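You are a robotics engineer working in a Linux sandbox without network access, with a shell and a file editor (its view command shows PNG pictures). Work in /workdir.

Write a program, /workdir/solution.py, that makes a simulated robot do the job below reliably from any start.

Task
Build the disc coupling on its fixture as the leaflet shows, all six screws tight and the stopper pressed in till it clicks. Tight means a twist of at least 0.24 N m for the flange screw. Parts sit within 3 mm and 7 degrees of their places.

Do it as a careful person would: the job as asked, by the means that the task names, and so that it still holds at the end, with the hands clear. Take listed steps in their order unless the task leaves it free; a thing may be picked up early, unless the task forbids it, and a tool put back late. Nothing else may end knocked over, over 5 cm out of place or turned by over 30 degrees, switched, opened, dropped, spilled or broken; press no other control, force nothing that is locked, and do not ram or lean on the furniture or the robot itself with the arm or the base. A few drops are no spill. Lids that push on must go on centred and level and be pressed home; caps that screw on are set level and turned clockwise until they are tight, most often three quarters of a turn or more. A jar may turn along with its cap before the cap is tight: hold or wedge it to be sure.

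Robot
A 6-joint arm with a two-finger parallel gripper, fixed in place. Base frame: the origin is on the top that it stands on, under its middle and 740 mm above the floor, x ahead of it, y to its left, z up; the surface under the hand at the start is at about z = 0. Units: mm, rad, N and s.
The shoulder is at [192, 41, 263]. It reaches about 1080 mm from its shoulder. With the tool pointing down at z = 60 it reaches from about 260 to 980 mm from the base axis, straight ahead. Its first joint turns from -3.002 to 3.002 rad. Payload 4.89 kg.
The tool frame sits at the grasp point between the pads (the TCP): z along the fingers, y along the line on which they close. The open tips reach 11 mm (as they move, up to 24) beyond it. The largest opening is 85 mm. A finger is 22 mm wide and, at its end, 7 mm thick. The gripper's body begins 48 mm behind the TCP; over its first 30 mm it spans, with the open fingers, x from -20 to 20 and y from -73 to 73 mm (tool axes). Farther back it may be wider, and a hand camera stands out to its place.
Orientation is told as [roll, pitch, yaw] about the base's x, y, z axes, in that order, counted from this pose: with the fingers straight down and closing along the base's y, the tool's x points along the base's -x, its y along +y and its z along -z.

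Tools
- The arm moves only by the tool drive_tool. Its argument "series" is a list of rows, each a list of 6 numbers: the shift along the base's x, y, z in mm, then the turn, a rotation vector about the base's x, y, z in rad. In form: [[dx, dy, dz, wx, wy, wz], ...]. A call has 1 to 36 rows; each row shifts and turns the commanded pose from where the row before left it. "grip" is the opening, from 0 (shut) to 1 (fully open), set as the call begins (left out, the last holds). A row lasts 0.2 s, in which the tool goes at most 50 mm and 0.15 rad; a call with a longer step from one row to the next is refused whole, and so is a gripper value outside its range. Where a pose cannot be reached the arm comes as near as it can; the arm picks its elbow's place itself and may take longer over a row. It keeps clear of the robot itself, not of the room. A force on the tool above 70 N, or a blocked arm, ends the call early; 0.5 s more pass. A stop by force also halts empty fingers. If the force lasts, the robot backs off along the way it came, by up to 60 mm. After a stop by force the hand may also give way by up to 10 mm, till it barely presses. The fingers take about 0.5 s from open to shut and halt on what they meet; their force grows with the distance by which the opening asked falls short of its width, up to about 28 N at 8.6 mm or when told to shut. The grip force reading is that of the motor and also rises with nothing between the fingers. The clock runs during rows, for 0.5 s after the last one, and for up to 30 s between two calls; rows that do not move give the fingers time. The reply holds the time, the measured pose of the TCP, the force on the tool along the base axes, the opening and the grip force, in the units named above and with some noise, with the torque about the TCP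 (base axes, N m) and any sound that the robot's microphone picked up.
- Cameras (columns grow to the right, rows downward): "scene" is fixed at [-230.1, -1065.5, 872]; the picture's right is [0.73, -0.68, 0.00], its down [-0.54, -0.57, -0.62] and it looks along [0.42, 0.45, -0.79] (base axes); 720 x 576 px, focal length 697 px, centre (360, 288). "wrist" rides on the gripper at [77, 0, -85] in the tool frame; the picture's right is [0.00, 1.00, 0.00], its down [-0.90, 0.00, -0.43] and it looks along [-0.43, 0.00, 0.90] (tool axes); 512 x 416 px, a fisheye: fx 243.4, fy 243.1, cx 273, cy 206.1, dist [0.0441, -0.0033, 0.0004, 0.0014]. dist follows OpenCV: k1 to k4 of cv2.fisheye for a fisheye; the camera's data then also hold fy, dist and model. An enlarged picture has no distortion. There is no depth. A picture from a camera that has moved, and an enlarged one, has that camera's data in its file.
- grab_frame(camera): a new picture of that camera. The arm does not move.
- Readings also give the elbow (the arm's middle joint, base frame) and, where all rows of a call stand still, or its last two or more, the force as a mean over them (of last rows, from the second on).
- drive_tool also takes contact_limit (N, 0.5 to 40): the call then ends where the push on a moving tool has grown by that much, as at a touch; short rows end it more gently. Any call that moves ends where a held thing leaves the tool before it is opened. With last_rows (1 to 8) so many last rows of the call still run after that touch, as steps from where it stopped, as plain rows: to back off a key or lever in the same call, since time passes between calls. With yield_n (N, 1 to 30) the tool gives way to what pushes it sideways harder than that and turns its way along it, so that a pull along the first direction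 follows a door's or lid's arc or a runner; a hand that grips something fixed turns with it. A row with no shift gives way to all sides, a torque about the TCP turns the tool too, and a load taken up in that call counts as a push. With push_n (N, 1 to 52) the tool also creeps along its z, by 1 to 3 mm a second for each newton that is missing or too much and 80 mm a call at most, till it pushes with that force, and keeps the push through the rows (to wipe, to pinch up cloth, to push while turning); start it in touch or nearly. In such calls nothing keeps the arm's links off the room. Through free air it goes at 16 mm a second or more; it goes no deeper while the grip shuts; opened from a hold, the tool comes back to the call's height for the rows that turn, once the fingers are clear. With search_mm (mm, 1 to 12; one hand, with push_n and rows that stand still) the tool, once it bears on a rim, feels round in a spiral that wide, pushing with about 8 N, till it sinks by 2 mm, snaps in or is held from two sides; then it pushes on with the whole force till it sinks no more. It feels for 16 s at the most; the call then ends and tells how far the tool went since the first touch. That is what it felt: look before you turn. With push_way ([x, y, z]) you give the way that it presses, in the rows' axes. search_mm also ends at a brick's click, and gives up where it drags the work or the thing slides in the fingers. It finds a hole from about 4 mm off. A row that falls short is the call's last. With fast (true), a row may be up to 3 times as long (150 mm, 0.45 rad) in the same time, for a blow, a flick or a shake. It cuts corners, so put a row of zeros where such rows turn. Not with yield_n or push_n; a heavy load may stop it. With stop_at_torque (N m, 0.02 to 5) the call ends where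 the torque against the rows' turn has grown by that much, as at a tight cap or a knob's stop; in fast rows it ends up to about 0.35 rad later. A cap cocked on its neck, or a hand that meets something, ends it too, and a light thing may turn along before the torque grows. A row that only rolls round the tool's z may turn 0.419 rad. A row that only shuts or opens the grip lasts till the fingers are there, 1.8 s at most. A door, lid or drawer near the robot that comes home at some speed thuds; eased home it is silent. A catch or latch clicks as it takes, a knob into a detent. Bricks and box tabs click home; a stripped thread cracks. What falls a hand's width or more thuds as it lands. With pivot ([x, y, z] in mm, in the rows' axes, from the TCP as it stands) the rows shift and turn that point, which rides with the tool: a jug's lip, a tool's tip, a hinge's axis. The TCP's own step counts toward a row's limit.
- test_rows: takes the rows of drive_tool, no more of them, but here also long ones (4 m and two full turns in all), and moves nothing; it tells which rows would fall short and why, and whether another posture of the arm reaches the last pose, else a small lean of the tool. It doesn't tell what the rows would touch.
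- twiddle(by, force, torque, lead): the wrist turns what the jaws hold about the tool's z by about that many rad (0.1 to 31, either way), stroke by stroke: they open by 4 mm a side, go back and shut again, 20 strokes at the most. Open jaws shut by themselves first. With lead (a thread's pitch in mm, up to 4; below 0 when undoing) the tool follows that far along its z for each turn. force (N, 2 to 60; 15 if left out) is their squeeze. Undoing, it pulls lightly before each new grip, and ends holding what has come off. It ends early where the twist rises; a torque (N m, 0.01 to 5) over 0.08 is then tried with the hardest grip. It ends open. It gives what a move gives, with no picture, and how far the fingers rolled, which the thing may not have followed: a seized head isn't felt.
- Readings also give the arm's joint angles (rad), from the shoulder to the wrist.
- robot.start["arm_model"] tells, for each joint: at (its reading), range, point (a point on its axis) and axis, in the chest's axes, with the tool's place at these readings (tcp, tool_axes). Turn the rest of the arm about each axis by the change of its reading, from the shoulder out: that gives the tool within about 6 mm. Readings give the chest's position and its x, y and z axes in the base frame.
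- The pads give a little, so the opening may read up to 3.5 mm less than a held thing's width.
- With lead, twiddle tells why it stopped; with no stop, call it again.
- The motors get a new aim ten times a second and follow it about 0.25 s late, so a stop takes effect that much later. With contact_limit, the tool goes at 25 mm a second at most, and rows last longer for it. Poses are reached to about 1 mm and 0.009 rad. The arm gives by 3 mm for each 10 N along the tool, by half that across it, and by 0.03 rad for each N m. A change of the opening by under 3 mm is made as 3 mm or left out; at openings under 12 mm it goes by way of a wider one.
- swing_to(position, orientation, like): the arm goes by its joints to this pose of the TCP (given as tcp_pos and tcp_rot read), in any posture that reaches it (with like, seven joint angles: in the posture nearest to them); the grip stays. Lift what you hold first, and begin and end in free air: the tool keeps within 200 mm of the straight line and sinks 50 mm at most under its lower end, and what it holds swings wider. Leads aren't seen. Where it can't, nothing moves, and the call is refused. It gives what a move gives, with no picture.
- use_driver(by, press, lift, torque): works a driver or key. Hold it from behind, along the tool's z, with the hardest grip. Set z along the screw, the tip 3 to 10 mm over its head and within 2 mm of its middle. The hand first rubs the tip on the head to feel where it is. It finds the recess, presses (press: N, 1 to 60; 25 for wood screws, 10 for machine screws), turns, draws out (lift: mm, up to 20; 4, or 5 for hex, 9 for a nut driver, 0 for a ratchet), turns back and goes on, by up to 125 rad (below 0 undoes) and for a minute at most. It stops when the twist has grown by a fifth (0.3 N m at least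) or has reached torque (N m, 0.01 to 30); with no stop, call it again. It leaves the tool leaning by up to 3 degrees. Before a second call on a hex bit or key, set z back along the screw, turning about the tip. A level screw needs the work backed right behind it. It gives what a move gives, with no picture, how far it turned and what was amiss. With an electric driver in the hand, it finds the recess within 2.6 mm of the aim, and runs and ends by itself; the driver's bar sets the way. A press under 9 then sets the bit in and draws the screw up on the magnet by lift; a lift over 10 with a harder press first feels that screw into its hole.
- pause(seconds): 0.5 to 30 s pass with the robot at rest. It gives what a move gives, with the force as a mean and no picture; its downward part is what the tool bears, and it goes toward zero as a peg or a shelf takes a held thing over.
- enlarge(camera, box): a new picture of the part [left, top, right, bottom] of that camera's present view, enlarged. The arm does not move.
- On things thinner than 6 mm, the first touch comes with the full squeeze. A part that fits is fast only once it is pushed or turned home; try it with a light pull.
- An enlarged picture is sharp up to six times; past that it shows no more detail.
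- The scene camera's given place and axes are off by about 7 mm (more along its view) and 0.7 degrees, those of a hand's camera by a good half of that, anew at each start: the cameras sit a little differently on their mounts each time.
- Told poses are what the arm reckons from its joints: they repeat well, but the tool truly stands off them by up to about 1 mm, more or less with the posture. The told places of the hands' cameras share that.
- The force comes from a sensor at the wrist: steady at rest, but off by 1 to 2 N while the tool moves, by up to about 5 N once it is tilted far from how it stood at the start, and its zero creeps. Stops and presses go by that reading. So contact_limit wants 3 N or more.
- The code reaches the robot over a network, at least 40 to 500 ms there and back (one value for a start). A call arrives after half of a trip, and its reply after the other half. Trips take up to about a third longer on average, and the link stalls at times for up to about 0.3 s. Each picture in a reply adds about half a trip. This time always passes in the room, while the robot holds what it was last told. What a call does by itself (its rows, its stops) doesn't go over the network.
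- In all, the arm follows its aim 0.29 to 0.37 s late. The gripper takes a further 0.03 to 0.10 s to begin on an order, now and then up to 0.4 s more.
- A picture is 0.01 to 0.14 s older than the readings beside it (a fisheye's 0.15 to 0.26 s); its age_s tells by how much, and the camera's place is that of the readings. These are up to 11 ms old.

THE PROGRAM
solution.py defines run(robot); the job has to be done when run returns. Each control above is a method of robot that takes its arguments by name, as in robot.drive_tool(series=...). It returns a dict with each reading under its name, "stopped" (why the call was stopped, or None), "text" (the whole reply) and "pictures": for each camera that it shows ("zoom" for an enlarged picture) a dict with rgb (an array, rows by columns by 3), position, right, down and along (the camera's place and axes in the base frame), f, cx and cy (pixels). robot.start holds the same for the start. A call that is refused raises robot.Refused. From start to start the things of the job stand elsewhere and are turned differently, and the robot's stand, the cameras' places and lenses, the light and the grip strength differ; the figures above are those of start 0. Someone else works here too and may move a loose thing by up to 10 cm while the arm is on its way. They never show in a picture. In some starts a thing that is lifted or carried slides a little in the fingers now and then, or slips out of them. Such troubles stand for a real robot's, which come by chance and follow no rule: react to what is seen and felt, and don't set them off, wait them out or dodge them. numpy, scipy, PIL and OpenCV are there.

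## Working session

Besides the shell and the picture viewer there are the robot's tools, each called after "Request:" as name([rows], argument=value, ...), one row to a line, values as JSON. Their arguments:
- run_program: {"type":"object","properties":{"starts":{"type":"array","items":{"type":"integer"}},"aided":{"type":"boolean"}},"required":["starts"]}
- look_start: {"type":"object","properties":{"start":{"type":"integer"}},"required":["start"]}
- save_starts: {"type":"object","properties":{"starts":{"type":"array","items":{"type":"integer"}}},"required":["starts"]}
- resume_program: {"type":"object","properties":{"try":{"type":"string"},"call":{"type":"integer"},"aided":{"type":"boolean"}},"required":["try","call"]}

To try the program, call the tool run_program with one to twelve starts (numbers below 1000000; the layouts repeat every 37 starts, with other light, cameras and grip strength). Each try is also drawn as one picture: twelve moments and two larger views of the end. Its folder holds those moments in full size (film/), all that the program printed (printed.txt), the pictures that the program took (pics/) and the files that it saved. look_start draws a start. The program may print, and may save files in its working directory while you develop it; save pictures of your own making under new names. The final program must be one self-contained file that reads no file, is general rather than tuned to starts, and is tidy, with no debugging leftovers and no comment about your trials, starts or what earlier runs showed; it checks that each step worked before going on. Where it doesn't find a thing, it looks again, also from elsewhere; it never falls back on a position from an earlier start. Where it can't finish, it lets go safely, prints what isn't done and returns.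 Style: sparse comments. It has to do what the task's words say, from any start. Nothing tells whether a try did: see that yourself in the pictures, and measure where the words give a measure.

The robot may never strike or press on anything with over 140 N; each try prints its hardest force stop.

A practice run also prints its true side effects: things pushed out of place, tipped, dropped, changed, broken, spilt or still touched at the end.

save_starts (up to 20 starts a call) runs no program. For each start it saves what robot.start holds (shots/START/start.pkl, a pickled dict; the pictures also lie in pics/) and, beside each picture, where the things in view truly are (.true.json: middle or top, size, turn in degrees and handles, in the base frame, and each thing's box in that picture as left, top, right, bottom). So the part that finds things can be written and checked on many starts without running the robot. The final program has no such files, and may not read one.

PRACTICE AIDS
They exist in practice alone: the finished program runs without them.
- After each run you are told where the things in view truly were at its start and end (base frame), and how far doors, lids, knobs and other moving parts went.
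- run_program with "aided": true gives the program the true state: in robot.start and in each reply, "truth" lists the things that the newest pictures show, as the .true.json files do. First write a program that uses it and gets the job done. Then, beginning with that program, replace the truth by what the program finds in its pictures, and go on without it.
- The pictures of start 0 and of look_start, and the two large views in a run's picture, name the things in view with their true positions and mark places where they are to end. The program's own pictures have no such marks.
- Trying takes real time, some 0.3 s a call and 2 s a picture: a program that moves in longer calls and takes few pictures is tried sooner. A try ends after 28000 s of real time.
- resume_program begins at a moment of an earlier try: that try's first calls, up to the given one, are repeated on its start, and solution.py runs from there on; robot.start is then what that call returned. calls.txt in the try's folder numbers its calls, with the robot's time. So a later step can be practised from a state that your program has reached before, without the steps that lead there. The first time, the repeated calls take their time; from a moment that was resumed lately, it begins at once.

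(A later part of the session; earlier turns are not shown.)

```bash
cd /workdir; ls -la . src dev runs; cat src/a_geom.py src/b_shapes.py
```

```text
.:
total 44
drwxr-xr-x  9 agent agent 4096 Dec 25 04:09 .
drwxr-xr-x 22 root  root  4096 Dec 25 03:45 ..
drwxr-xr-x  2 agent agent 4096 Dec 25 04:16 dev
drwxr-xr-x  2 agent agent 4096 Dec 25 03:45 pics
drwxr-xr-x  5 agent agent 4096 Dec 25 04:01 runs
drwxr-xr-x 39 agent agent 4096 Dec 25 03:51 shots
-rw-r--r--  1 agent agent 4227 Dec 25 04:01 solution.py
drwxr-xr-x  2 agent agent 4096 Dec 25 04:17 src
drwxr-xr-x  3 agent agent 4096 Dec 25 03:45 start0
drwxr-xr-x  2 agent agent 4096 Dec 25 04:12 v

dev:
total 64
drwxr-xr-x 2 agent agent 4096 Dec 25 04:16 .
drwxr-xr-x 9 agent agent 4096 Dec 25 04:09 ..
-rw-r--r-- 1 agent agent 3320 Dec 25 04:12 ba.json
-rw-r--r-- 1 agent agent 6323 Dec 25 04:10 ba.py
-rw-r--r-- 1 agent agent 5171 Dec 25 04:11 ba1.py
-rw-r--r-- 1 agent agent 1121 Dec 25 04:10 ba2.py
-rw-r--r-- 1 agent agent  202 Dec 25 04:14 ba3.py
-rw-r--r-- 1 agent agent 1953 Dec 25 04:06 cal0.py
-rw-r--r-- 1 agent agent 1167 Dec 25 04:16 dbg.py
-rw-r--r-- 1 agent agent  263 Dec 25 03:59 ld.py
-rw-r--r-- 1 agent agent  733 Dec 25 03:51 mont.py
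-rw-r--r-- 1 agent agent 1377 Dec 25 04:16 t1.py
-rw-r--r-- 1 agent agent 2374 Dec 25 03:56 x0.py

runs:
total 20
drwxr-xr-x 5 agent agent 4096 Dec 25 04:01 .
drwxr-xr-x 9 agent agent 4096 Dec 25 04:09 ..
drwxr-xr-x 4 agent agent 4096 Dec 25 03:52 003_start0
drwxr-xr-x 4 agent agent 4096 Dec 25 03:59 004_start0
drwxr-xr-x 4 agent agent 4096 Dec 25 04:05 005_start0

src:
total 44
drwxr-xr-x 2 agent agent 4096 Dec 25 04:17 .
drwxr-xr-x 9 agent agent 4096 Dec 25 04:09 ..
-rw-r--r-- 1 agent agent 7453 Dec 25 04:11 a_geom.py
-rw-r--r-- 1 agent agent 7245 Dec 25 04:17 b_shapes.py
-rw-r--r-- 1 agent agent 9166 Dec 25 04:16 c_vision.py
-rw-r--r-- 1 agent agent 5050 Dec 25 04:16 d_arm.py
import cv2
import numpy as np
from scipy import ndimage
from scipy.spatial.transform import Rotation

UP = np.array([0.0, 0.0, 1.0])
TAU = 2 * np.pi


# ---------------------------------------------------------------- geometry

def unit(v):
    v = np.asarray(v, float)
    return v / np.maximum(np.linalg.norm(v, axis=-1, keepdims=True), 1e-12)


def norm(v):
    return float(np.linalg.norm(v))


def wrap(a, period=TAU):
    return (a + period / 2) % period - period / 2


def heading(a):
    return np.array([np.cos(a), np.sin(a), 0.0])


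def azimuth(v):
    return float(np.arctan2(v[1], v[0]))


def angle(a, b):
    return float(np.arccos(np.clip(unit(a) @ unit(b), -1, 1)))


def turn(w):
    return cv2.Rodrigues(np.asarray(w, float).reshape(3, 1))[0]


def turn_of(R):
    return Rotation.from_matrix(R).as_rotvec()


def swing(a, b):
    """The shortest rotation that takes direction a to direction b."""
    axis = np.cross(a, b)
    if norm(axis) < 1e-9:
        axis = np.cross(a, [0.6, 0.8, 0.0])
    return turn(unit(axis) * angle(a, b))


def frame(t, R=None):
    T = np.eye(4)
    T[:3, 3] = t
    if R is not None:
        T[:3, :3] = R
    return T


def flat(x, y, z=0.0, yaw=0.0):
    return frame([x, y, z], turn(UP * yaw))


def inv(T):
    return frame(-T[:3, :3].T @ T[:3, 3], T[:3, :3].T)


def carry(T, P):
    return np.asarray(P, float) @ T[:3, :3].T + T[:3, 3]


def shifted(T, d):
    return frame(T[:3, 3] + d, T[:3, :3])


def nudged(T, d):
    return frame(T[:3, 3] + d[:3], turn(d[3:]) @ T[:3, :3])


def yaw_of(T):
    return azimuth(T[:3, 0])


def tilt_of(T):
    return angle(T[:3, 2], UP)


# ---------------------------------------------------------------- shapes

def circle(r, c=(0.0, 0.0)):
    return lambda x, y: np.hypot(x - c[0], y - c[1]) - r


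def rectangle(hx, hy, c=(0.0, 0.0)):
    def dist(x, y):
        a, b = np.abs(x - c[0]) - hx, np.abs(y - c[1]) - hy
        return np.hypot(np.maximum(a, 0), np.maximum(b, 0)) + np.minimum(np.maximum(a, b), 0)
    return dist


def pierced(outer, holes):
    return lambda x, y: np.maximum(outer(x, y), -np.min([h(x, y) for h in holes], axis=0))


class Shape:
    """Prisms for contact and hiding, and the edges that show in a picture."""

    def __init__(self, step=1.5):
        self.step = step
        self.prisms, self.walls = [], []
        self.edges = np.zeros((0, 11))

    def prism(self, outline, z0, z1, half, c=(0.0, 0.0)):
        lo = np.array([c[0] - half[0], c[1] - half[1], z0])
        hi = np.array([c[0] + half[0], c[1] + half[1], z1])
        self.prisms.append((outline, lo, hi))

    def rod(self, r, z0, z1, c=(0.0, 0.0), bore=0.0):
        outline = pierced(circle(r, c), [circle(bore, c)]) if bore else circle(r, c)
        self.prism(outline, z0, z1, (r, r), c)

    def edge(self, P, side, face, fillet=0.0, weight=1.0):
        """Points where two faces meet; a fillet below 0 marks a border of colour."""
        P = np.atleast_2d(P)
        columns = [P] + [np.broadcast_to(v, P.shape) for v in (side, face)]
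        self.edges = np.vstack([self.edges, np.column_stack(columns + [[fillet] * len(P), [weight] * len(P)])])

    def line(self, a, b, side, face, fillet=0.0, weight=1.0):
        n = max(3, int(norm(np.subtract(a, b)) / self.step))
        self.edge(np.linspace(a, b, 2 * n + 1)[1::2], side, face, fillet, weight)

    def rim(self, r, z, c=(0.0, 0.0), face=1, fillet=0.0, weight=1.0, arc=(0.0, TAU)):
        """A round edge; r below 0 is the rim of a hole."""
        n = max(4, int((arc[1] - arc[0]) * max(abs(r) / self.step, 5)))
        a = np.linspace(*arc, 2 * n + 1)[1::2]
        out = np.column_stack([np.cos(a), np.sin(a), 0 * a])
        self.edge(out * abs(r) + [c[0], c[1], z], out * np.sign(r), face * UP, fillet, weight)

    def wall(self, r, z0, z1, c=(0.0, 0.0)):
        self.walls.append((r, np.linspace(z0, z1, max(3, int((z1 - z0) / self.step))), c))

    def block(self, hx, hy, z0, z1, fillet=0.0, c=(0.0, 0.0)):
        self.prism(rectangle(hx, hy, c), z0, z1, (hx, hy), c)
        for k in range(4):
            out, along = heading(k * TAU / 4), heading((k + 1) * TAU / 4)
            mid = out * [hx, hy, 0] + [c[0], c[1], 0]
            half = along * [hx, hy, 0]
            short = half - along * (fillet + 0.5)
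            self.line(mid - short + UP * z1, mid + short + UP * z1, out, UP, fillet)
            self.line(mid - short + UP * z0, mid + short + UP * z0, out, -UP, fillet, 1.0 if z0 else 0.3)
            self.line(mid + half + UP * (z0 + fillet), mid + half + UP * (z1 - fillet), out, along, fillet)

    def close(self):
        self.lo = np.min([p[1] for p in self.prisms], axis=0)
        self.hi = np.max([p[2] for p in self.prisms], axis=0)
        self.middle, self.radius = (self.lo + self.hi) / 2, norm(self.hi - self.lo) / 2
        return self

    def distance(self, P):
        best = np.full(P.shape[:-1], np.inf)
        for outline, lo, hi in self.prisms:
            a = outline(P[..., 0], P[..., 1])
            b = np.maximum(lo[2] - P[..., 2], P[..., 2] - hi[2])
            d = np.hypot(np.maximum(a, 0), np.maximum(b, 0)) + np.minimum(np.maximum(a, b), 0)
            best = np.minimum(best, d)
        return best

    def hides(self, P, eye, grow):
        hidden = np.zeros(len(P), bool)
        ray = eye - P
        ray[np.abs(ray) < 1e-9] = 1e-9
        for outline, lo, hi in self.prisms:
            a, b = (lo - grow - P) / ray, (hi + grow - P) / ray
            t0 = np.maximum(np.minimum(a, b).max(1), 0)
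            t1 = np.minimum(np.maximum(a, b).min(1), 1)
            k = np.flatnonzero((t1 > t0) & ~hidden)
            if len(k):
                t = t0[k, None] + (t1 - t0)[k, None] * np.linspace(0, 1, 14)
                Q = P[k, None] + t[..., None] * ray[k, None]
                hidden[k] = (outline(Q[..., 0], Q[..., 1]) < grow).any(1)
        return hidden

    def outline(self, eye, cull=True):
        """Edge points, their directions and their weights as seen from eye."""
        P, side, face = self.edges[:, :3], self.edges[:, 3:6], self.edges[:, 6:9]
        fillet, weight = self.edges[:, 9], self.edges[:, 10]
        to_eye = unit(eye - P)
        s, f = (side * to_eye).sum(1), (face * to_eye).sum(1)
        crease = (s > 0) & (f > 0)
        bulge = np.where(crease[:, None], unit(side + face),
                         unit(side * np.abs(f)[:, None] + face * np.abs(s)[:, None]))
        inset = np.maximum(fillet, 0)[:, None] * (bulge - side - face)
        weight = np.where(fillet < 0, weight * (f > 0.15),
                          weight * np.where(crease, 0.35, 1.0) * (np.maximum(s, f) > 0.03))
        P, way, weight = [P], [np.cross(side, face)], [weight]
        for r, zs, c in self.walls:
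            d = eye[:2] - c
            for sign in (-1, 1):
                a = azimuth(d) + sign * np.arccos(min(r / max(norm(d), 1e-6), 1))
                P.append(heading(a) * r + [c[0], c[1], 0] + zs[:, None] * UP)
                way.append(np.tile(UP, (len(zs), 1)))
                weight.append(np.full(len(zs), min(1.0, max(0.0, 3 * (norm(d) - 2 * r) / norm(eye)))))
        P, way, weight = np.vstack(P), np.vstack(way), np.concatenate(weight)
        seen = weight > 0
        seen[seen] = ~self.hides(P[seen] + 0.8 * unit(eye - P[seen]), eye, -0.3)
        P[:len(inset)] += inset
        if not cull:
            return P, way, weight * seen
        return P[seen], way[seen], weight[seen]


# ---------------------------------------------------------------- the kit

BOLT_CIRCLE = 35.0
SHANK = 26.0
HEAD_TOP = 9.3
KEY_GRIP = 97.0


def bolt(k):
    """Place of hole k of six; the even ones are in line with the fixture's pin."""
    return BOLT_CIRCLE * heading(k * TAU / 6)


def hub_shape(flange, tapped):
    """Notches at the even places, holes at the odd ones."""
    s, holes = Shape(1.5), []
    for k in range(3):
        a = k * TAU / 3
        out, across, c = heading(a), heading(a + TAU / 4), bolt(2 * k + 1)[:2]
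        s.rim(-6.55, flange, c, fillet=0.3)
        if tapped:
            s.rim(-4.5, flange - 3.8, c, fillet=0.3, weight=0.5)
        else:
            s.rim(-6.6, 0, c, face=-1, weight=0.3)
        for z, face, weight in ((flange, 1, 1.0), (0, -1, 0.3)):
            s.rim(46, z, (0, 0), face, 0.5, weight, (a + 0.3, a + TAU / 3 - 0.3))
            s.rim(-10.05, z, out[:2] * 37, face, 0.5, weight, (a + TAU / 4, a + 3 * TAU / 4))
            for side in (-across, across):
                s.line(out * 37.5 + side * 10.1 + UP * z, out * 41.5 + side * 10.2 + UP * z,
                       -side, face * UP, 0.5, weight)
        holes += [circle(6.5, c), circle(10, out[:2] * 37), circle(10.3, out[:2] * 43)]
    s.prism(pierced(circle(46), holes), 0, flange, (46, 46))
    s.rod(18, flange, 32, bore=11)
    s.rim(18.05, 32, fillet=1.3)
    s.rim(-11, 32, fillet=1.3)
    s.wall(18.05, flange + 1, 30.5)
    return s.close()


def disc_shape():
    """Brass nuts at the even places, plain holes at the odd ones."""
    s, holes, half = Shape(1.5), [circle(20.9)], 41.4
    for k in range(6):
        a = k * TAU / 6
        out, across, c = heading(a + TAU / 12), heading(a + TAU / 3), bolt(k)[:2]
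        for z, face in ((12, 1), (8.5, -1)):
            s.line(out * half - across * 17 + UP * z, out * half + across * 17 + UP * z, out, face * UP, 0.3)
            s.rim(11.75, z, heading(a)[:2] * 34.2, face, 0.3, arc=(a - 0.5, a + 0.5))
            if k % 2:
                s.rim(-6.55, z, c, face, 0.3)
        if k % 2:
            holes.append(circle(6.5, c))
        else:
            s.rim(8.95, 12.2, c, fillet=-1)
            s.rim(-6.4, 12.2, c, fillet=0.3)
            s.rod(9, 0, 12, c)
            s.wall(9, 1, 7.5, c)
    s.rim(-20.9, 12, fillet=0.3)
    s.rim(-20.9, 8.5, face=-1, fillet=0.3)

    def hexagon(x, y):
        across_flats = np.maximum(np.abs(y), np.abs(x) * 0.866 + np.abs(y) * 0.5)
        return np.maximum(across_flats - half, np.hypot(x, y) - 46)
    s.prism(pierced(hexagon, holes), 8.5, 12, (46, 46))
    return s.close()


def bush_shape():
    s = Shape(0.8)
    s.rod(9.5, 3, 13)
    s.rod(6.15, 0, 16, bore=4)
    s.wall(9.53, 3.5, 12.5)
    for face, shoulder, end in ((1, 13, 16), (-1, 3, 0)):
        s.rim(9.53, shoulder, face=face, fillet=0.4)
        s.rim(6.15, end, face=face, fillet=0.8, weight=0.7)
        s.rim(-4.0, end, face=face, fillet=0.5)
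    return s.close()


def stopper_shape():
    s = Shape(0.8)
    s.rod(13, 8, 18)
    s.rod(9.9, 0, 8)
    s.rim(13, 18, fillet=1.5)
    s.rim(13, 8, face=-1, fillet=0.4)
    s.rim(9.9, 0, face=-1, fillet=1.5)
    s.wall(13, 8.5, 16)
    s.wall(9.9, 2, 8)
    return s.close()


def screw_shape():
    """The origin is under the flange, z towards the head."""
    s = Shape(0.8)
    s.rod(6.5, 1.5, HEAD_TOP)
    s.rod(9, 0, 1.5)
    s.rod(3.9, 1 - SHANK, 0)
    s.rod(2.8, -SHANK, 0)
    s.rim(6.47, HEAD_TOP, fillet=0.7)
    s.rim(9.05, 1.5, fillet=0.5)
    s.rim(9.05, 0, face=-1, fillet=0.5)
    s.rim(2.8, -SHANK, face=-1, fillet=0.3)
    s.wall(6.47, 2, HEAD_TOP - 1)
    s.wall(3.9, 2 - SHANK, -0.5)
    return s.close()


def fixture_shape():
    """The origin is under the mandrel, x towards the brass pin."""
    s = Shape(2.0)
    s.block(51.9, 65.8, 0, 9, 1.0)
    s.rod(25, 9, 20)
    s.rim(24.95, 20, fillet=0.3)
    s.wall(24.95, 10, 19)
    for r, top, c in ((10.0, 47, (0.0, 0.0)), (9.3, 34, (38.0, 0.0))):
        s.rod(r, 9, top - 4, c)
        s.rod(r - 3, 9, top, c)
        s.wall(r, 21, top - 6, c)
        s.rim(r, top, c, fillet=8.0, weight=0.3)
    for c in ((41, 55), (41, -55), (-41, 55), (-41, -55)):
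        s.rod(6, 9, 14, c)
        s.rim(5.3, 14, c, fillet=-1, weight=0.3)
    return s.close()


RACK_HOLES = [np.array([x, y, 23.3]) for x in (-24.0, 24.0) for y in (-48.0, 0.0, 48.0)]
HOLDER_HOLE = np.array([0.0, 0.0, 41.5])


def rack_shape():
    s = Shape(2.0)
    s.block(44, 68, 0, RACK_HOLES[0][2], 0.3)
    for hole in RACK_HOLES:
        s.rim(-4.15, hole[2], hole[:2], fillet=0.3)
    return s.close()


def holder_shape():
    s = Shape(2.0)
    s.block(30, 30, 0, HOLDER_HOLE[2], 0.3)
    s.rim(-4.25, HOLDER_HOLE[2], fillet=0.3)
    return s.close()


def key_shape():
    """The origin is at the tip, x along the handle."""
    s = Shape(1.5)
    s.block(36, 8, KEY_GRIP - 11, KEY_GRIP + 11, 5.0)
    s.rod(3.3, 0, KEY_GRIP - 11)
    s.rod(5.5, KEY_GRIP - 23, KEY_GRIP - 11)
    s.wall(3.25, 1, KEY_GRIP - 24)
    s.rim(4.9, KEY_GRIP - 23, face=-1)
    return s.close()


SHAPES = {'thick hub': hub_shape(14, True), 'thin hub': hub_shape(8, False), 'disc': disc_shape(),
          'bush': bush_shape(), 'stopper': stopper_shape(), 'screw': screw_shape(),
          'fixture': fixture_shape(), 'rack': rack_shape(), 'holder': holder_shape(), 'key': key_shape()}


class Thing:
    def __init__(self, kind, T, shape=None):
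        self.kind, self.T, self.shape = kind, T, shape or SHAPES[kind]

    @property
    def middle(self):
        return carry(self.T, self.shape.middle)


# ---------------------------------------------------------------- the hand

MOUNT = frame([76.9, -0.1, -84.8], turn([-0.34895, -0.34957, 1.54337]))
PAD_END = 3.5


def tip_reach(width):
    """How far the finger tips stand beyond the TCP."""
    return PAD_END + np.interp(width, [0, 10, 21, 32, 42, 53, 64, 75, 85.1],
                               [20.4, 20.75, 20.6, 19.85, 18.7, 16.85, 14.4, 11.2, 7.5])


def hand_shape(width):
    s, tip, gap = Shape(), tip_reach(width), width / 2

    def box(x0, x1, y0, y1, z0, z1):
        half, c = ((x1 - x0) / 2, abs(y1 - y0) / 2), ((x0 + x1) / 2, (y0 + y1) / 2)
        s.prism(rectangle(*half, c), z0, z1, half, c)
    for side in (-1, 1):
        box(-11, 11, side * gap, side * (gap + 6.6), tip - 37.5, tip)
        box(-8, 8, side * (gap + 6), side * (gap + 13.5), tip - 45, tip - 9)
        box(-19.5, 19.5, side * gap, side * (gap + 20), tip - 62, tip - 36)
        box(-19.5, 19.5, side * max(gap - 22, 0), side * (45 + 0.66 * gap), -85, tip - 55)
    box(-20, 20, -45, 45, -95, -48)
    s.rod(40, -205, -72)
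    return s.close()


def pad_shape(width):
    """The borders of the pads' pale sides."""
    s, end, out = Shape(1.0), tip_reach(width) - PAD_END, np.array([1.0, 0.0, 0.0])
    for side in (-1, 1):
        inner, outer = side * (width / 2 + 1.6), side * (width / 2 + 6.6)
        for y in (inner, outer):
            s.line([11, y, end - 31], [11, y, end - 2], [0, 1, 0], out, -1)
        for z, weight in ((end - 34.1, 3.0), (end, 0.5)):
            s.line([11, inner + side, z], [11, outer - side, z], UP, out, -1, weight)
    s.prism(rectangle(1, 1), end - 34, end, (1, width / 2 + 7))
    return s.close()
```

```bash
cd /workdir; cat src/c_vision.py src/d_arm.py dev/dbg.py dev/ld.py dev/mont.py dev/t1.py
```

```text
# ---------------------------------------------------------------- pictures and model fitting

class View:
    """A picture with its camera's pose; mount is where the camera truly sits on the tool."""

    def __init__(self, picture, mount=None, width=None):
        self.rgb = np.ascontiguousarray(picture['rgb'][..., :3], np.uint8)
        self.size = np.array(self.rgb.shape[1::-1])
        self.f = np.array([picture['f'], picture.get('fy', picture['f'])], float)
        self.centre = np.array([picture['cx'], picture['cy']], float)
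        self.dist = picture.get('dist') if picture.get('model') == 'fisheye' else None
        u, _, v = np.linalg.svd(np.column_stack([picture[k] for k in ('right', 'down', 'along')]))
        self.C = frame(picture['position'], u @ v)
        self.hand = None
        if mount is not None:
            self.tool = self.C @ inv(MOUNT)
            self.C = self.tool @ mount
            self.hand = Thing('hand', self.tool, hand_shape(width))
        self._smooth = self._oriented = None

    @property
    def eye(self):
        return self.C[:3, 3]

    def project(self, P):
        q = (np.asarray(P, float) - self.eye) @ self.C[:3, :3]
        if self.dist is None:
            return q[..., :2] / np.maximum(q[..., 2:], 1e-3) * self.f + self.centre
        return fisheye(q, self.dist) * self.f + self.centre

    def inside(self, uv, margin=0):
        return ((uv >= margin) & (uv <= self.size - 1 - margin)).all(-1)

    def on_plane(self, uv, z):
        ray = np.column_stack([(np.atleast_2d(uv) - self.centre) / self.f, np.ones(np.size(uv) // 2)])
        ray = ray @ self.C[:3, :3].T
        return self.eye + ray * (z - self.eye[2]) / ray[:, 2:]

    def scale(self, point):
        """Pixels to the millimetre at a point."""
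        return self.f[0] / max((point - self.eye) @ self.C[:3, 2], 1.0)

    def hidden(self, P, blockers, grow=0.0):
        hidden = np.zeros(len(P), bool)
        for thing in list(blockers) + [self.hand] * (self.hand is not None):
            local = inv(thing.T)
            lifted = P + 0.8 * unit(self.eye - P)
            hidden |= thing.shape.hides(carry(local, lifted), carry(local, self.eye),
                                        0.4 if thing is self.hand else grow)
        return hidden

    def colours(self, P):
        return sample(self.smooth, self.project(P))

    @property
    def smooth(self):
        if self._smooth is None:
            self._smooth = cv2.GaussianBlur(self.rgb.astype(np.float32), (0, 0), 0.9)
        return self._smooth

    @property
    def tone(self):
        """The picture with its darks stretched, so that edges count alike in light and shade."""
        if self._oriented is None:
            self._tone = np.sqrt(self.smooth + 6) * 20
            dx, dy = (cv2.Sobel(self._tone, cv2.CV_32F, *d, scale=0.125) for d in ((1, 0), (0, 1)))
            xx, xy, yy = ((a * b).sum(2) for a, b in ((dx, dx), (dx, dy), (dy, dy)))
            self.grain = max(2.0, 3.2 * float(np.sqrt(np.median(xx + yy))))
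            self._oriented = []
            for a in np.arange(8) * np.pi / 8:
                across = np.cos(a) ** 2 * xx + np.sin(2 * a) * xy + np.sin(a) ** 2 * yy
                self._oriented.append(np.maximum(3 * across - 2 * (xx + yy), 0) / (xx + yy + self.grain ** 2))
            self._blurred = {}
        return self._tone

    def oriented(self, blur):
        """For eight directions, how near each pixel is to an edge that runs across it."""
        self.tone
        if blur not in self._blurred:
            spread = np.ones((2 * blur + 1,) * 2, np.uint8)
            maps = [cv2.GaussianBlur(cv2.dilate(cv2.blur(m, (3, 3)), spread), (0, 0), 0.5 + 0.6 * blur)
                    for m in self._oriented]
            self._blurred[blur] = np.pad(np.stack(maps), ((0, 0), (1, 1), (1, 1)))
        return self._blurred[blur]

    def edge_offsets(self, uv, normal, sigma):
        """For each point, the offset to the likeliest edge along its normal, and that edge's strength."""
        reach = int(3 * sigma) + 3
        s = np.arange(-reach, reach + 1)
        along = normal[:, ::-1] * [-1, 1]
        Q = uv[:, None, None] + s[:, None, None] * normal[:, None, None] + \
            np.array([[-2.0], [0.0], [2.0]]) * along[:, None, None]
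        profile = sample(self.tone, Q).mean(2)
        g = np.linalg.norm(profile[:, 2:] - profile[:, :-2], axis=2) / 2
        a, b, c = g[:, :-2], g[:, 1:-1], g[:, 2:]
        peak = (b > a) & (b >= c)
        offset = s[2:-2] + np.where(peak, 0.5 * (a - c) / np.minimum(a - 2 * b + c, -1e-6), 0)
        strength = peak * b ** 2 / (b ** 2 + (0.7 * self.grain) ** 2)
        liking = strength * np.sqrt(b / (b.max(1, keepdims=True) + 1e-6)) * np.exp(-0.5 * (offset / sigma) ** 2)
        best = np.arange(len(uv)), liking.argmax(1)
        return offset[best], strength[best]


def fisheye(q, dist):
    r = np.maximum(np.linalg.norm(q[..., :2], axis=-1, keepdims=True), 1e-9)
    t = np.arctan2(r, q[..., 2:])
    return q[..., :2] / r * t * (1 + sum(k * t ** (2 * i + 2) for i, k in enumerate(dist)))


def sample(image, uv):
    flat_uv = np.asarray(uv, np.float32).reshape(-1, 2)
    rows = -(-len(flat_uv) // 1024) or 1
    grid = np.resize(flat_uv if len(flat_uv) else np.zeros((1, 2), np.float32), (rows, 1024, 2))
    out = cv2.remap(image, grid, None, cv2.INTER_LINEAR, borderMode=cv2.BORDER_REPLICATE)
    return out.reshape(rows * 1024, -1)[:len(flat_uv)].reshape(np.shape(uv)[:-1] + image.shape[2:])


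def traced(view, shapes, T, blockers=()):
    """The visible edge points of things placed in frame T: world points, pixels, normals, weights."""
    found = []
    for thing in shapes:
        pose = T @ thing.T
        P, way, weight = thing.shape.outline(carry(inv(pose), view.eye))
        P, way = carry(pose, P), way @ pose[:3, :3].T
        uv = view.project(P)
        keep = view.inside(uv, 4)
        others = [Thing(o.kind, T @ o.T, o.shape) for o in shapes if o is not thing]
        keep[keep] = ~view.hidden(P[keep], others + list(blockers))
        along = unit(view.project(P[keep] + 0.1 * way[keep]) - uv[keep])
        found.append((P[keep], uv[keep], along[:, ::-1] * [-1, 1], weight[keep]))
    return [np.concatenate(part) for part in zip(*found)]


def model(kind):
    return [Thing(kind, np.eye(4))]


def search(view, shapes, poses, reach, blockers=(), blur=2, keep=1):
    """Slides each pose over the level within reach (mm); gives the best as (score, pose)."""
    maps, found = view.oriented(blur), []
    for T in poses:
        P, uv, normal, weight = traced(view, shapes, T, blockers)
        if len(P) < 12:
            continue
        middle = P.mean(0)
        every = max(1, len(P) // 160)
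        P, uv, normal, weight = P[::every], uv[::every], normal[::every], weight[::every]
        step = 1.2 * blur / view.scale(middle)
        g = np.arange(-np.ceil(reach / step), np.ceil(reach / step) + 1) * step
        d = np.stack(np.meshgrid(g, g), -1).reshape(-1, 2)
        d = d[np.linalg.norm(d, axis=1) <= reach + step]
        slope = np.stack([view.project(P + e) - uv for e in np.eye(3)[:2]])
        at = np.clip(uv + 1.5 + (d @ slope.reshape(2, -1)).reshape(len(d), -1, 2), 0, view.size + 1).astype(int)
        bins = np.round(np.arctan2(normal[:, 1], normal[:, 0]) * 8 / np.pi).astype(int) % 8
        score = maps[bins, at[..., 1], at[..., 0]] @ weight / (weight.sum() + 3)
        k = score.argmax()
        found.append((float(score[k]), shifted(T, [*d[k], 0])))
    return sorted(found, key=lambda f: -f[0])[:keep]


def refine(views, shapes, T, loose, blockers=(), axes=np.eye(3), anchor=None, sigmas=(5, 4, 3, 2, 2, 1.5, 1.5)):
    """Fits the pose to the pictures' edges. loose: how far it may shift along and turn about the axes,
    counted from anchor. Gives the pose and the share of its outline that lies on edges."""
    anchor = T if anchor is None else anchor
    stiffness = np.kron(np.eye(2), axes.T) / np.maximum(loose, 1e-5)[:, None]
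    score = 0.0
    for sigma in sigmas:
        rows = []
        for view in views:
            P, uv, normal, weight = traced(view, shapes, T, blockers)
            if len(P):
                offset, strength = view.edge_offsets(uv, normal, sigma)
                G = np.column_stack([((view.project(P + 0.01 * e) - uv) * normal).sum(1) / 0.01
                                     for e in np.eye(3)])
                rows.append((np.hstack([G, np.cross(P - T[:3, 3], G)]), offset, strength, weight))
        if sum(len(r[1]) for r in rows) < 12:
            return T, 0.0
        J, offset, strength, weight = (np.concatenate(part) for part in zip(*rows))
        away = np.r_[T[:3, 3] - anchor[:3, 3], turn_of(T[:3, :3] @ anchor[:3, :3].T)]
        d, prior = np.zeros(6), 6.0 * stiffness.T @ stiffness
        for _ in range(4):
            w = weight * strength / (1 + ((offset - J @ d) / (0.6 * sigma)) ** 2) ** 2
            d = np.linalg.solve(J.T @ (J * w[:, None]) + prior, J.T @ (w * offset) - prior @ away)
        T = nudged(T, d)
        score = float(weight @ (strength * (np.abs(offset - J @ d) < 2.0)) / (weight.sum() + 3))
    return T, score


# ---------------------------------------------------------------- the arm

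DOWN = np.diag([-1.0, 1.0, -1.0])
FIRST_AXIS = np.array([60.0, 0.0, 263.0])
UPPER_ARM, FOREARM, WRIST_OFFSET, WRIST_LINK, TOOL_LENGTH = 425.0, 392.0, 134.0, 100.0, 242.1
JOINT_LOW = np.array([-2.9, -1.5, 0.16, -1.05, 0.3, -2.98])
JOINT_HIGH = np.array([2.9, 1.85, 2.55, 4.6, 2.84, 2.98])
STILL = [0.0] * 6


def solve_arm(T):
    """Joint angles (elbow up) and the centres of elbow and wrist joints, or None out of reach."""
    x, z = T[:3, 0], T[:3, 2]
    wrist = T[:3, 3] - TOOL_LENGTH * z
    w = wrist - FIRST_AXIS
    if np.hypot(w[0], w[1]) < 2 * WRIST_OFFSET:
        return None
    q1 = azimuth(w) - np.arcsin(WRIST_OFFSET / np.hypot(w[0], w[1]))
    out, side = heading(q1), heading(q1 + TAU / 4)
    link = unit(np.cross(z, side))
    far, high = (w - WRIST_LINK * link) @ out, (w - WRIST_LINK * link)[2]
    bend = (far ** 2 + high ** 2 - UPPER_ARM ** 2 - FOREARM ** 2) / (2 * UPPER_ARM * FOREARM)
    if abs(bend) > 1:
        return None
    q3 = np.arccos(bend)
    q2 = np.arctan2(far, high) - np.arctan2(FOREARM * np.sin(q3), UPPER_ARM + FOREARM * bend)
    q4 = q2 + q3 + np.arctan2(link[2], link @ out)
    q5 = np.arccos(np.clip(z @ side, -1, 1))
    q6 = np.arctan2(np.cross(-link, x) @ z, -link @ x)
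    elbow = FIRST_AXIS + UPPER_ARM * (np.sin(q2) * out + np.cos(q2) * UP)
    second = wrist - WRIST_LINK * link
    return np.array([q1, q2, q3, q4, q5, q6]), np.array([elbow, second - WRIST_OFFSET * side, second, wrist])


def reachable(T):
    found = solve_arm(T)
    return found is not None and bool(((found[0] > JOINT_LOW) & (found[0] < JOINT_HIGH)).all())


def rolled(T, a):
    return T @ frame([0, 0, 0], turn(UP * a))


def steps_between(A, B, step, twist):
    """Poses from A to B on a straight line, the last joint turning the way that its range allows."""
    d = B[:3, 3] - A[:3, 3]
    lean = turn_of(swing(A[:3, 2], B[:3, 2])) if angle(A[:3, 2], B[:3, 2]) > 1e-5 else np.zeros(3)
    roll = yaw_of(inv(frame(B[:3, 3], turn(lean) @ A[:3, :3])) @ B)

    def at(t, roll):
        return rolled(frame(A[:3, 3] + t * d, turn(t * lean) @ A[:3, :3]), t * roll)
    joints = [solve_arm(at(t, roll)) for t in np.linspace(0, 1, 2 + int(abs(roll) * 2 + norm(d) / 150))]
    last = np.array([j[0][5] for j in joints if j is not None])
    if len(last) > 1:
        roll += TAU * round((last[-1] - np.unwrap(last)[-1]) / TAU)
    n = int(max(1, np.ceil(norm(d) / step), np.ceil(np.hypot(norm(lean), roll) / twist)))
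    return [at(t, roll) for t in np.linspace(0, 1, n + 1)[1:]]


def rows_through(poses):
    return [[float(v) for v in (*(B[:3, 3] - A[:3, 3]), *turn_of(B[:3, :3] @ A[:3, :3].T))]
            for A, B in zip(poses, poses[1:])]


class Arm:
    def __init__(self, robot):
        self.robot = robot
        self.mount = MOUNT
        self.lens = robot.start['pictures']['wrist']
        self.read(robot.start)

    def read(self, reply):
        self.reply = reply
        self.T = frame(reply['tcp_pos'], Rotation.from_euler('xyz', reply['tcp_rot']).as_matrix() @ DOWN)
        self.width = reply['width']
        self.force = np.array(reply['contact_force'], float)
        self.torque = np.array(reply['torque'], float)
        return reply

    def drive(self, rows, **options):
        """Gives True when all rows ran."""
        for k in range(0, len(rows), 36):
            reply = self.read(self.robot.drive_tool(series=rows[k:k + 36], **options))
            options.pop('grip', None)
            if reply['stopped'] or 'out of reach' in reply['text']:
                return False
        return True

    def follow(self, poses, step=45.0, twist=0.14, rest=0, **options):
        path = [self.T]
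        for T in poses:
            path += steps_between(path[-1], T, step, twist)
        return self.drive(rows_through(path) + [STILL] * rest, **options)

    def grip(self, width, rest=3):
        self.drive([STILL] * rest, grip=float(np.clip(width / 85.1, 0, 1)))

    def zoom(self, points, margin=4.0):
        """An enlarged wrist picture that holds these points, or None if they are out of view."""
        q = carry(inv(self.T @ self.mount), points)
        lens = self.lens
        uv = fisheye(q, lens['dist']) * [lens['f'], lens['fy']] + [lens['cx'], lens['cy']]
        size = np.array(lens['rgb'].shape[1::-1])
        pad = margin * lens['f'] / np.linalg.norm(q, axis=1).min()
        middle, half = (uv.max(0) + uv.min(0)) / 2, max(np.ptp(uv, axis=0).max() / 2 + pad, 43)
        if not ((middle > 15) & (middle < size - 15)).all():
            return None
        return self.enlarge([*np.maximum(middle - half, 0), *np.minimum(middle + half, size)])

    def enlarge(self, box):
        reply = self.robot.enlarge(camera='wrist', box=[int(round(v)) for v in box])
        return View(reply['pictures']['zoom'], self.mount, self.width)


def corners(shape, T):
    lo, hi = shape.lo, shape.hi
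    return carry(T, [[x, y, z] for x in (lo[0], hi[0]) for y in (lo[1], hi[1]) for z in (lo[2], hi[2])])


import pickle, time
LOG = []
def tap(robot):
    class Tap:
        def __init__(s): s.start=robot.start; s.Refused=robot.Refused; s.last={k:v for k,v in robot.start.items() if k!='pictures'}; s.n=0; s.tag=''
        def __getattr__(s,name):
            def call(**k):
                t=time.time();r=getattr(robot,name)(**k);s.n+=1;s.dt=time.time()-t
                if 'tcp_pos' in r: s.last={a:v for a,v in r.items() if a!='pictures'}
                for c,p in r.get('pictures',{}).items(): LOG.append((s.tag,dict(s.last,call=s.n,truth=r.get('truth')),p))
                return r
            return call
    return Tap()
def show(arm,tag=''):
    r=arm.reply;extra=[l for l in r['text'].split('\n') if not l.startswith(('time','tcp_','contact_force','torque','width','gripper_f','joint','elbow','chest'))]
    print('#%d'%arm.robot.n,tag,'t',r['time'],r['tcp_pos'],r['tcp_rot'],'F',r['contact_force'],'T',r['torque'],'w',r['width'],r['gripper_force'],r['stopped'] or '','dt%.1f'%arm.robot.dt,' | '.join(extra))
def dump(): pickle.dump(LOG,open('log.pkl','wb'))
def pp(T): return '%s yaw%.1f z%s'%(np.round(T[:3,3],2),np.degrees(yaw_of(T)),np.round(T[:3,2],3))
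import pickle,cv2,numpy as np,sys
sys.path.insert(0,'/workdir/dev')
from mont import mont
def load(run): return pickle.load(open(f'/workdir/runs/{run}/log.pkl','rb'))
def bgr(p,gain=1): return np.clip(p['rgb'][:,:,::-1].astype(float)*gain,0,255).astype(np.uint8)
import sys,cv2,numpy as np
def mont(files,cols,out,scale=1.0,label=True):
    ims=[cv2.imread(f) if isinstance(f,str) else f for f in files]
    h=max(i.shape[0] for i in ims);w=max(i.shape[1] for i in ims)
    rows=(len(ims)+cols-1)//cols
    M=np.zeros((rows*h,cols*w,3),np.uint8)
    for k,i in enumerate(ims):
        r,c=divmod(k,cols);M[r*h:r*h+i.shape[0],c*w:c*w+i.shape[1]]=i
        if label and isinstance(files[k],str): cv2.putText(M,files[k][-28:],(c*w+4,r*h+14),0,0.45,(0,255,255),1)
    if scale!=1: M=cv2.resize(M,None,fx=scale,fy=scale,interpolation=cv2.INTER_AREA if scale<1 else cv2.INTER_CUBIC)
    cv2.imwrite(out,M)
if __name__=='__main__':
    mont(sys.argv[4:],int(sys.argv[2]),sys.argv[1],float(sys.argv[3]))
import sys;sys.path.insert(0,'dev')
from ld import *
exec(''.join(open('src/'+f).read() for f in('a_geom.py','b_shapes.py','c_vision.py','d_arm.py')))
np.set_printoptions(precision=4,suppress=True,linewidth=170)
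L=load('005_start0')
E=[]
for t,r,p in L:
    T=frame(r['tcp_pos'],Rotation.from_euler('xyz',r['tcp_rot']).as_matrix()@DOWN);s=solve_arm(T);q=np.delete(r['joint angles'],2)
    E.append(np.r_[s[0]-q,s[1][0]-r['elbow']])
print(np.abs(E).max(0),np.mean(E,0))
cal=np.array([-1.0805,-0.1731,5.0831,0.0046,0,-0.0053]);M=MOUNT@frame(cal[:3],turn(cal[3:]))
import time
for t,r,p in load('004_start0')+L:
    k={'thick':'thick hub','thin':'thin hub','disc':'disc','screw':'screw','screw_o':'screw','bush_o':'bush'}.get(t)
    if not k: continue
    v=View(p,M,85.1);t0=time.time()
    c={'thick hub':(117,-490),'thin hub':(320,-385),'disc':(390,-611),'screw':(150,-684),'bush':(126,-807)}[k]
    if k=='screw': poses=[flat(*c,7,a)@frame([0,0,0],turn([0,1.36,0]))@frame([0,0,8.3]) for a in np.arange(0,TAU,0.15)]
    else: poses=[flat(*c,0,a) for a in (np.arange(0,TAU/3,0.07) if k!='bush' else [0])]
    s,T=search(v,model(k),poses,6,blur=4)[0];t1=time.time()
    T,sc=refine([v],model(k),T,np.array([5,5,1 if k!='screw' else .3,1e-4,1e-4,.2]))
    print(k,round(s,2),round(sc,2),T[:3,3].round(2),round(yaw_of(T),3),round(v.grain,1),round(t1-t0,2),round(time.time()-t1,2))
```

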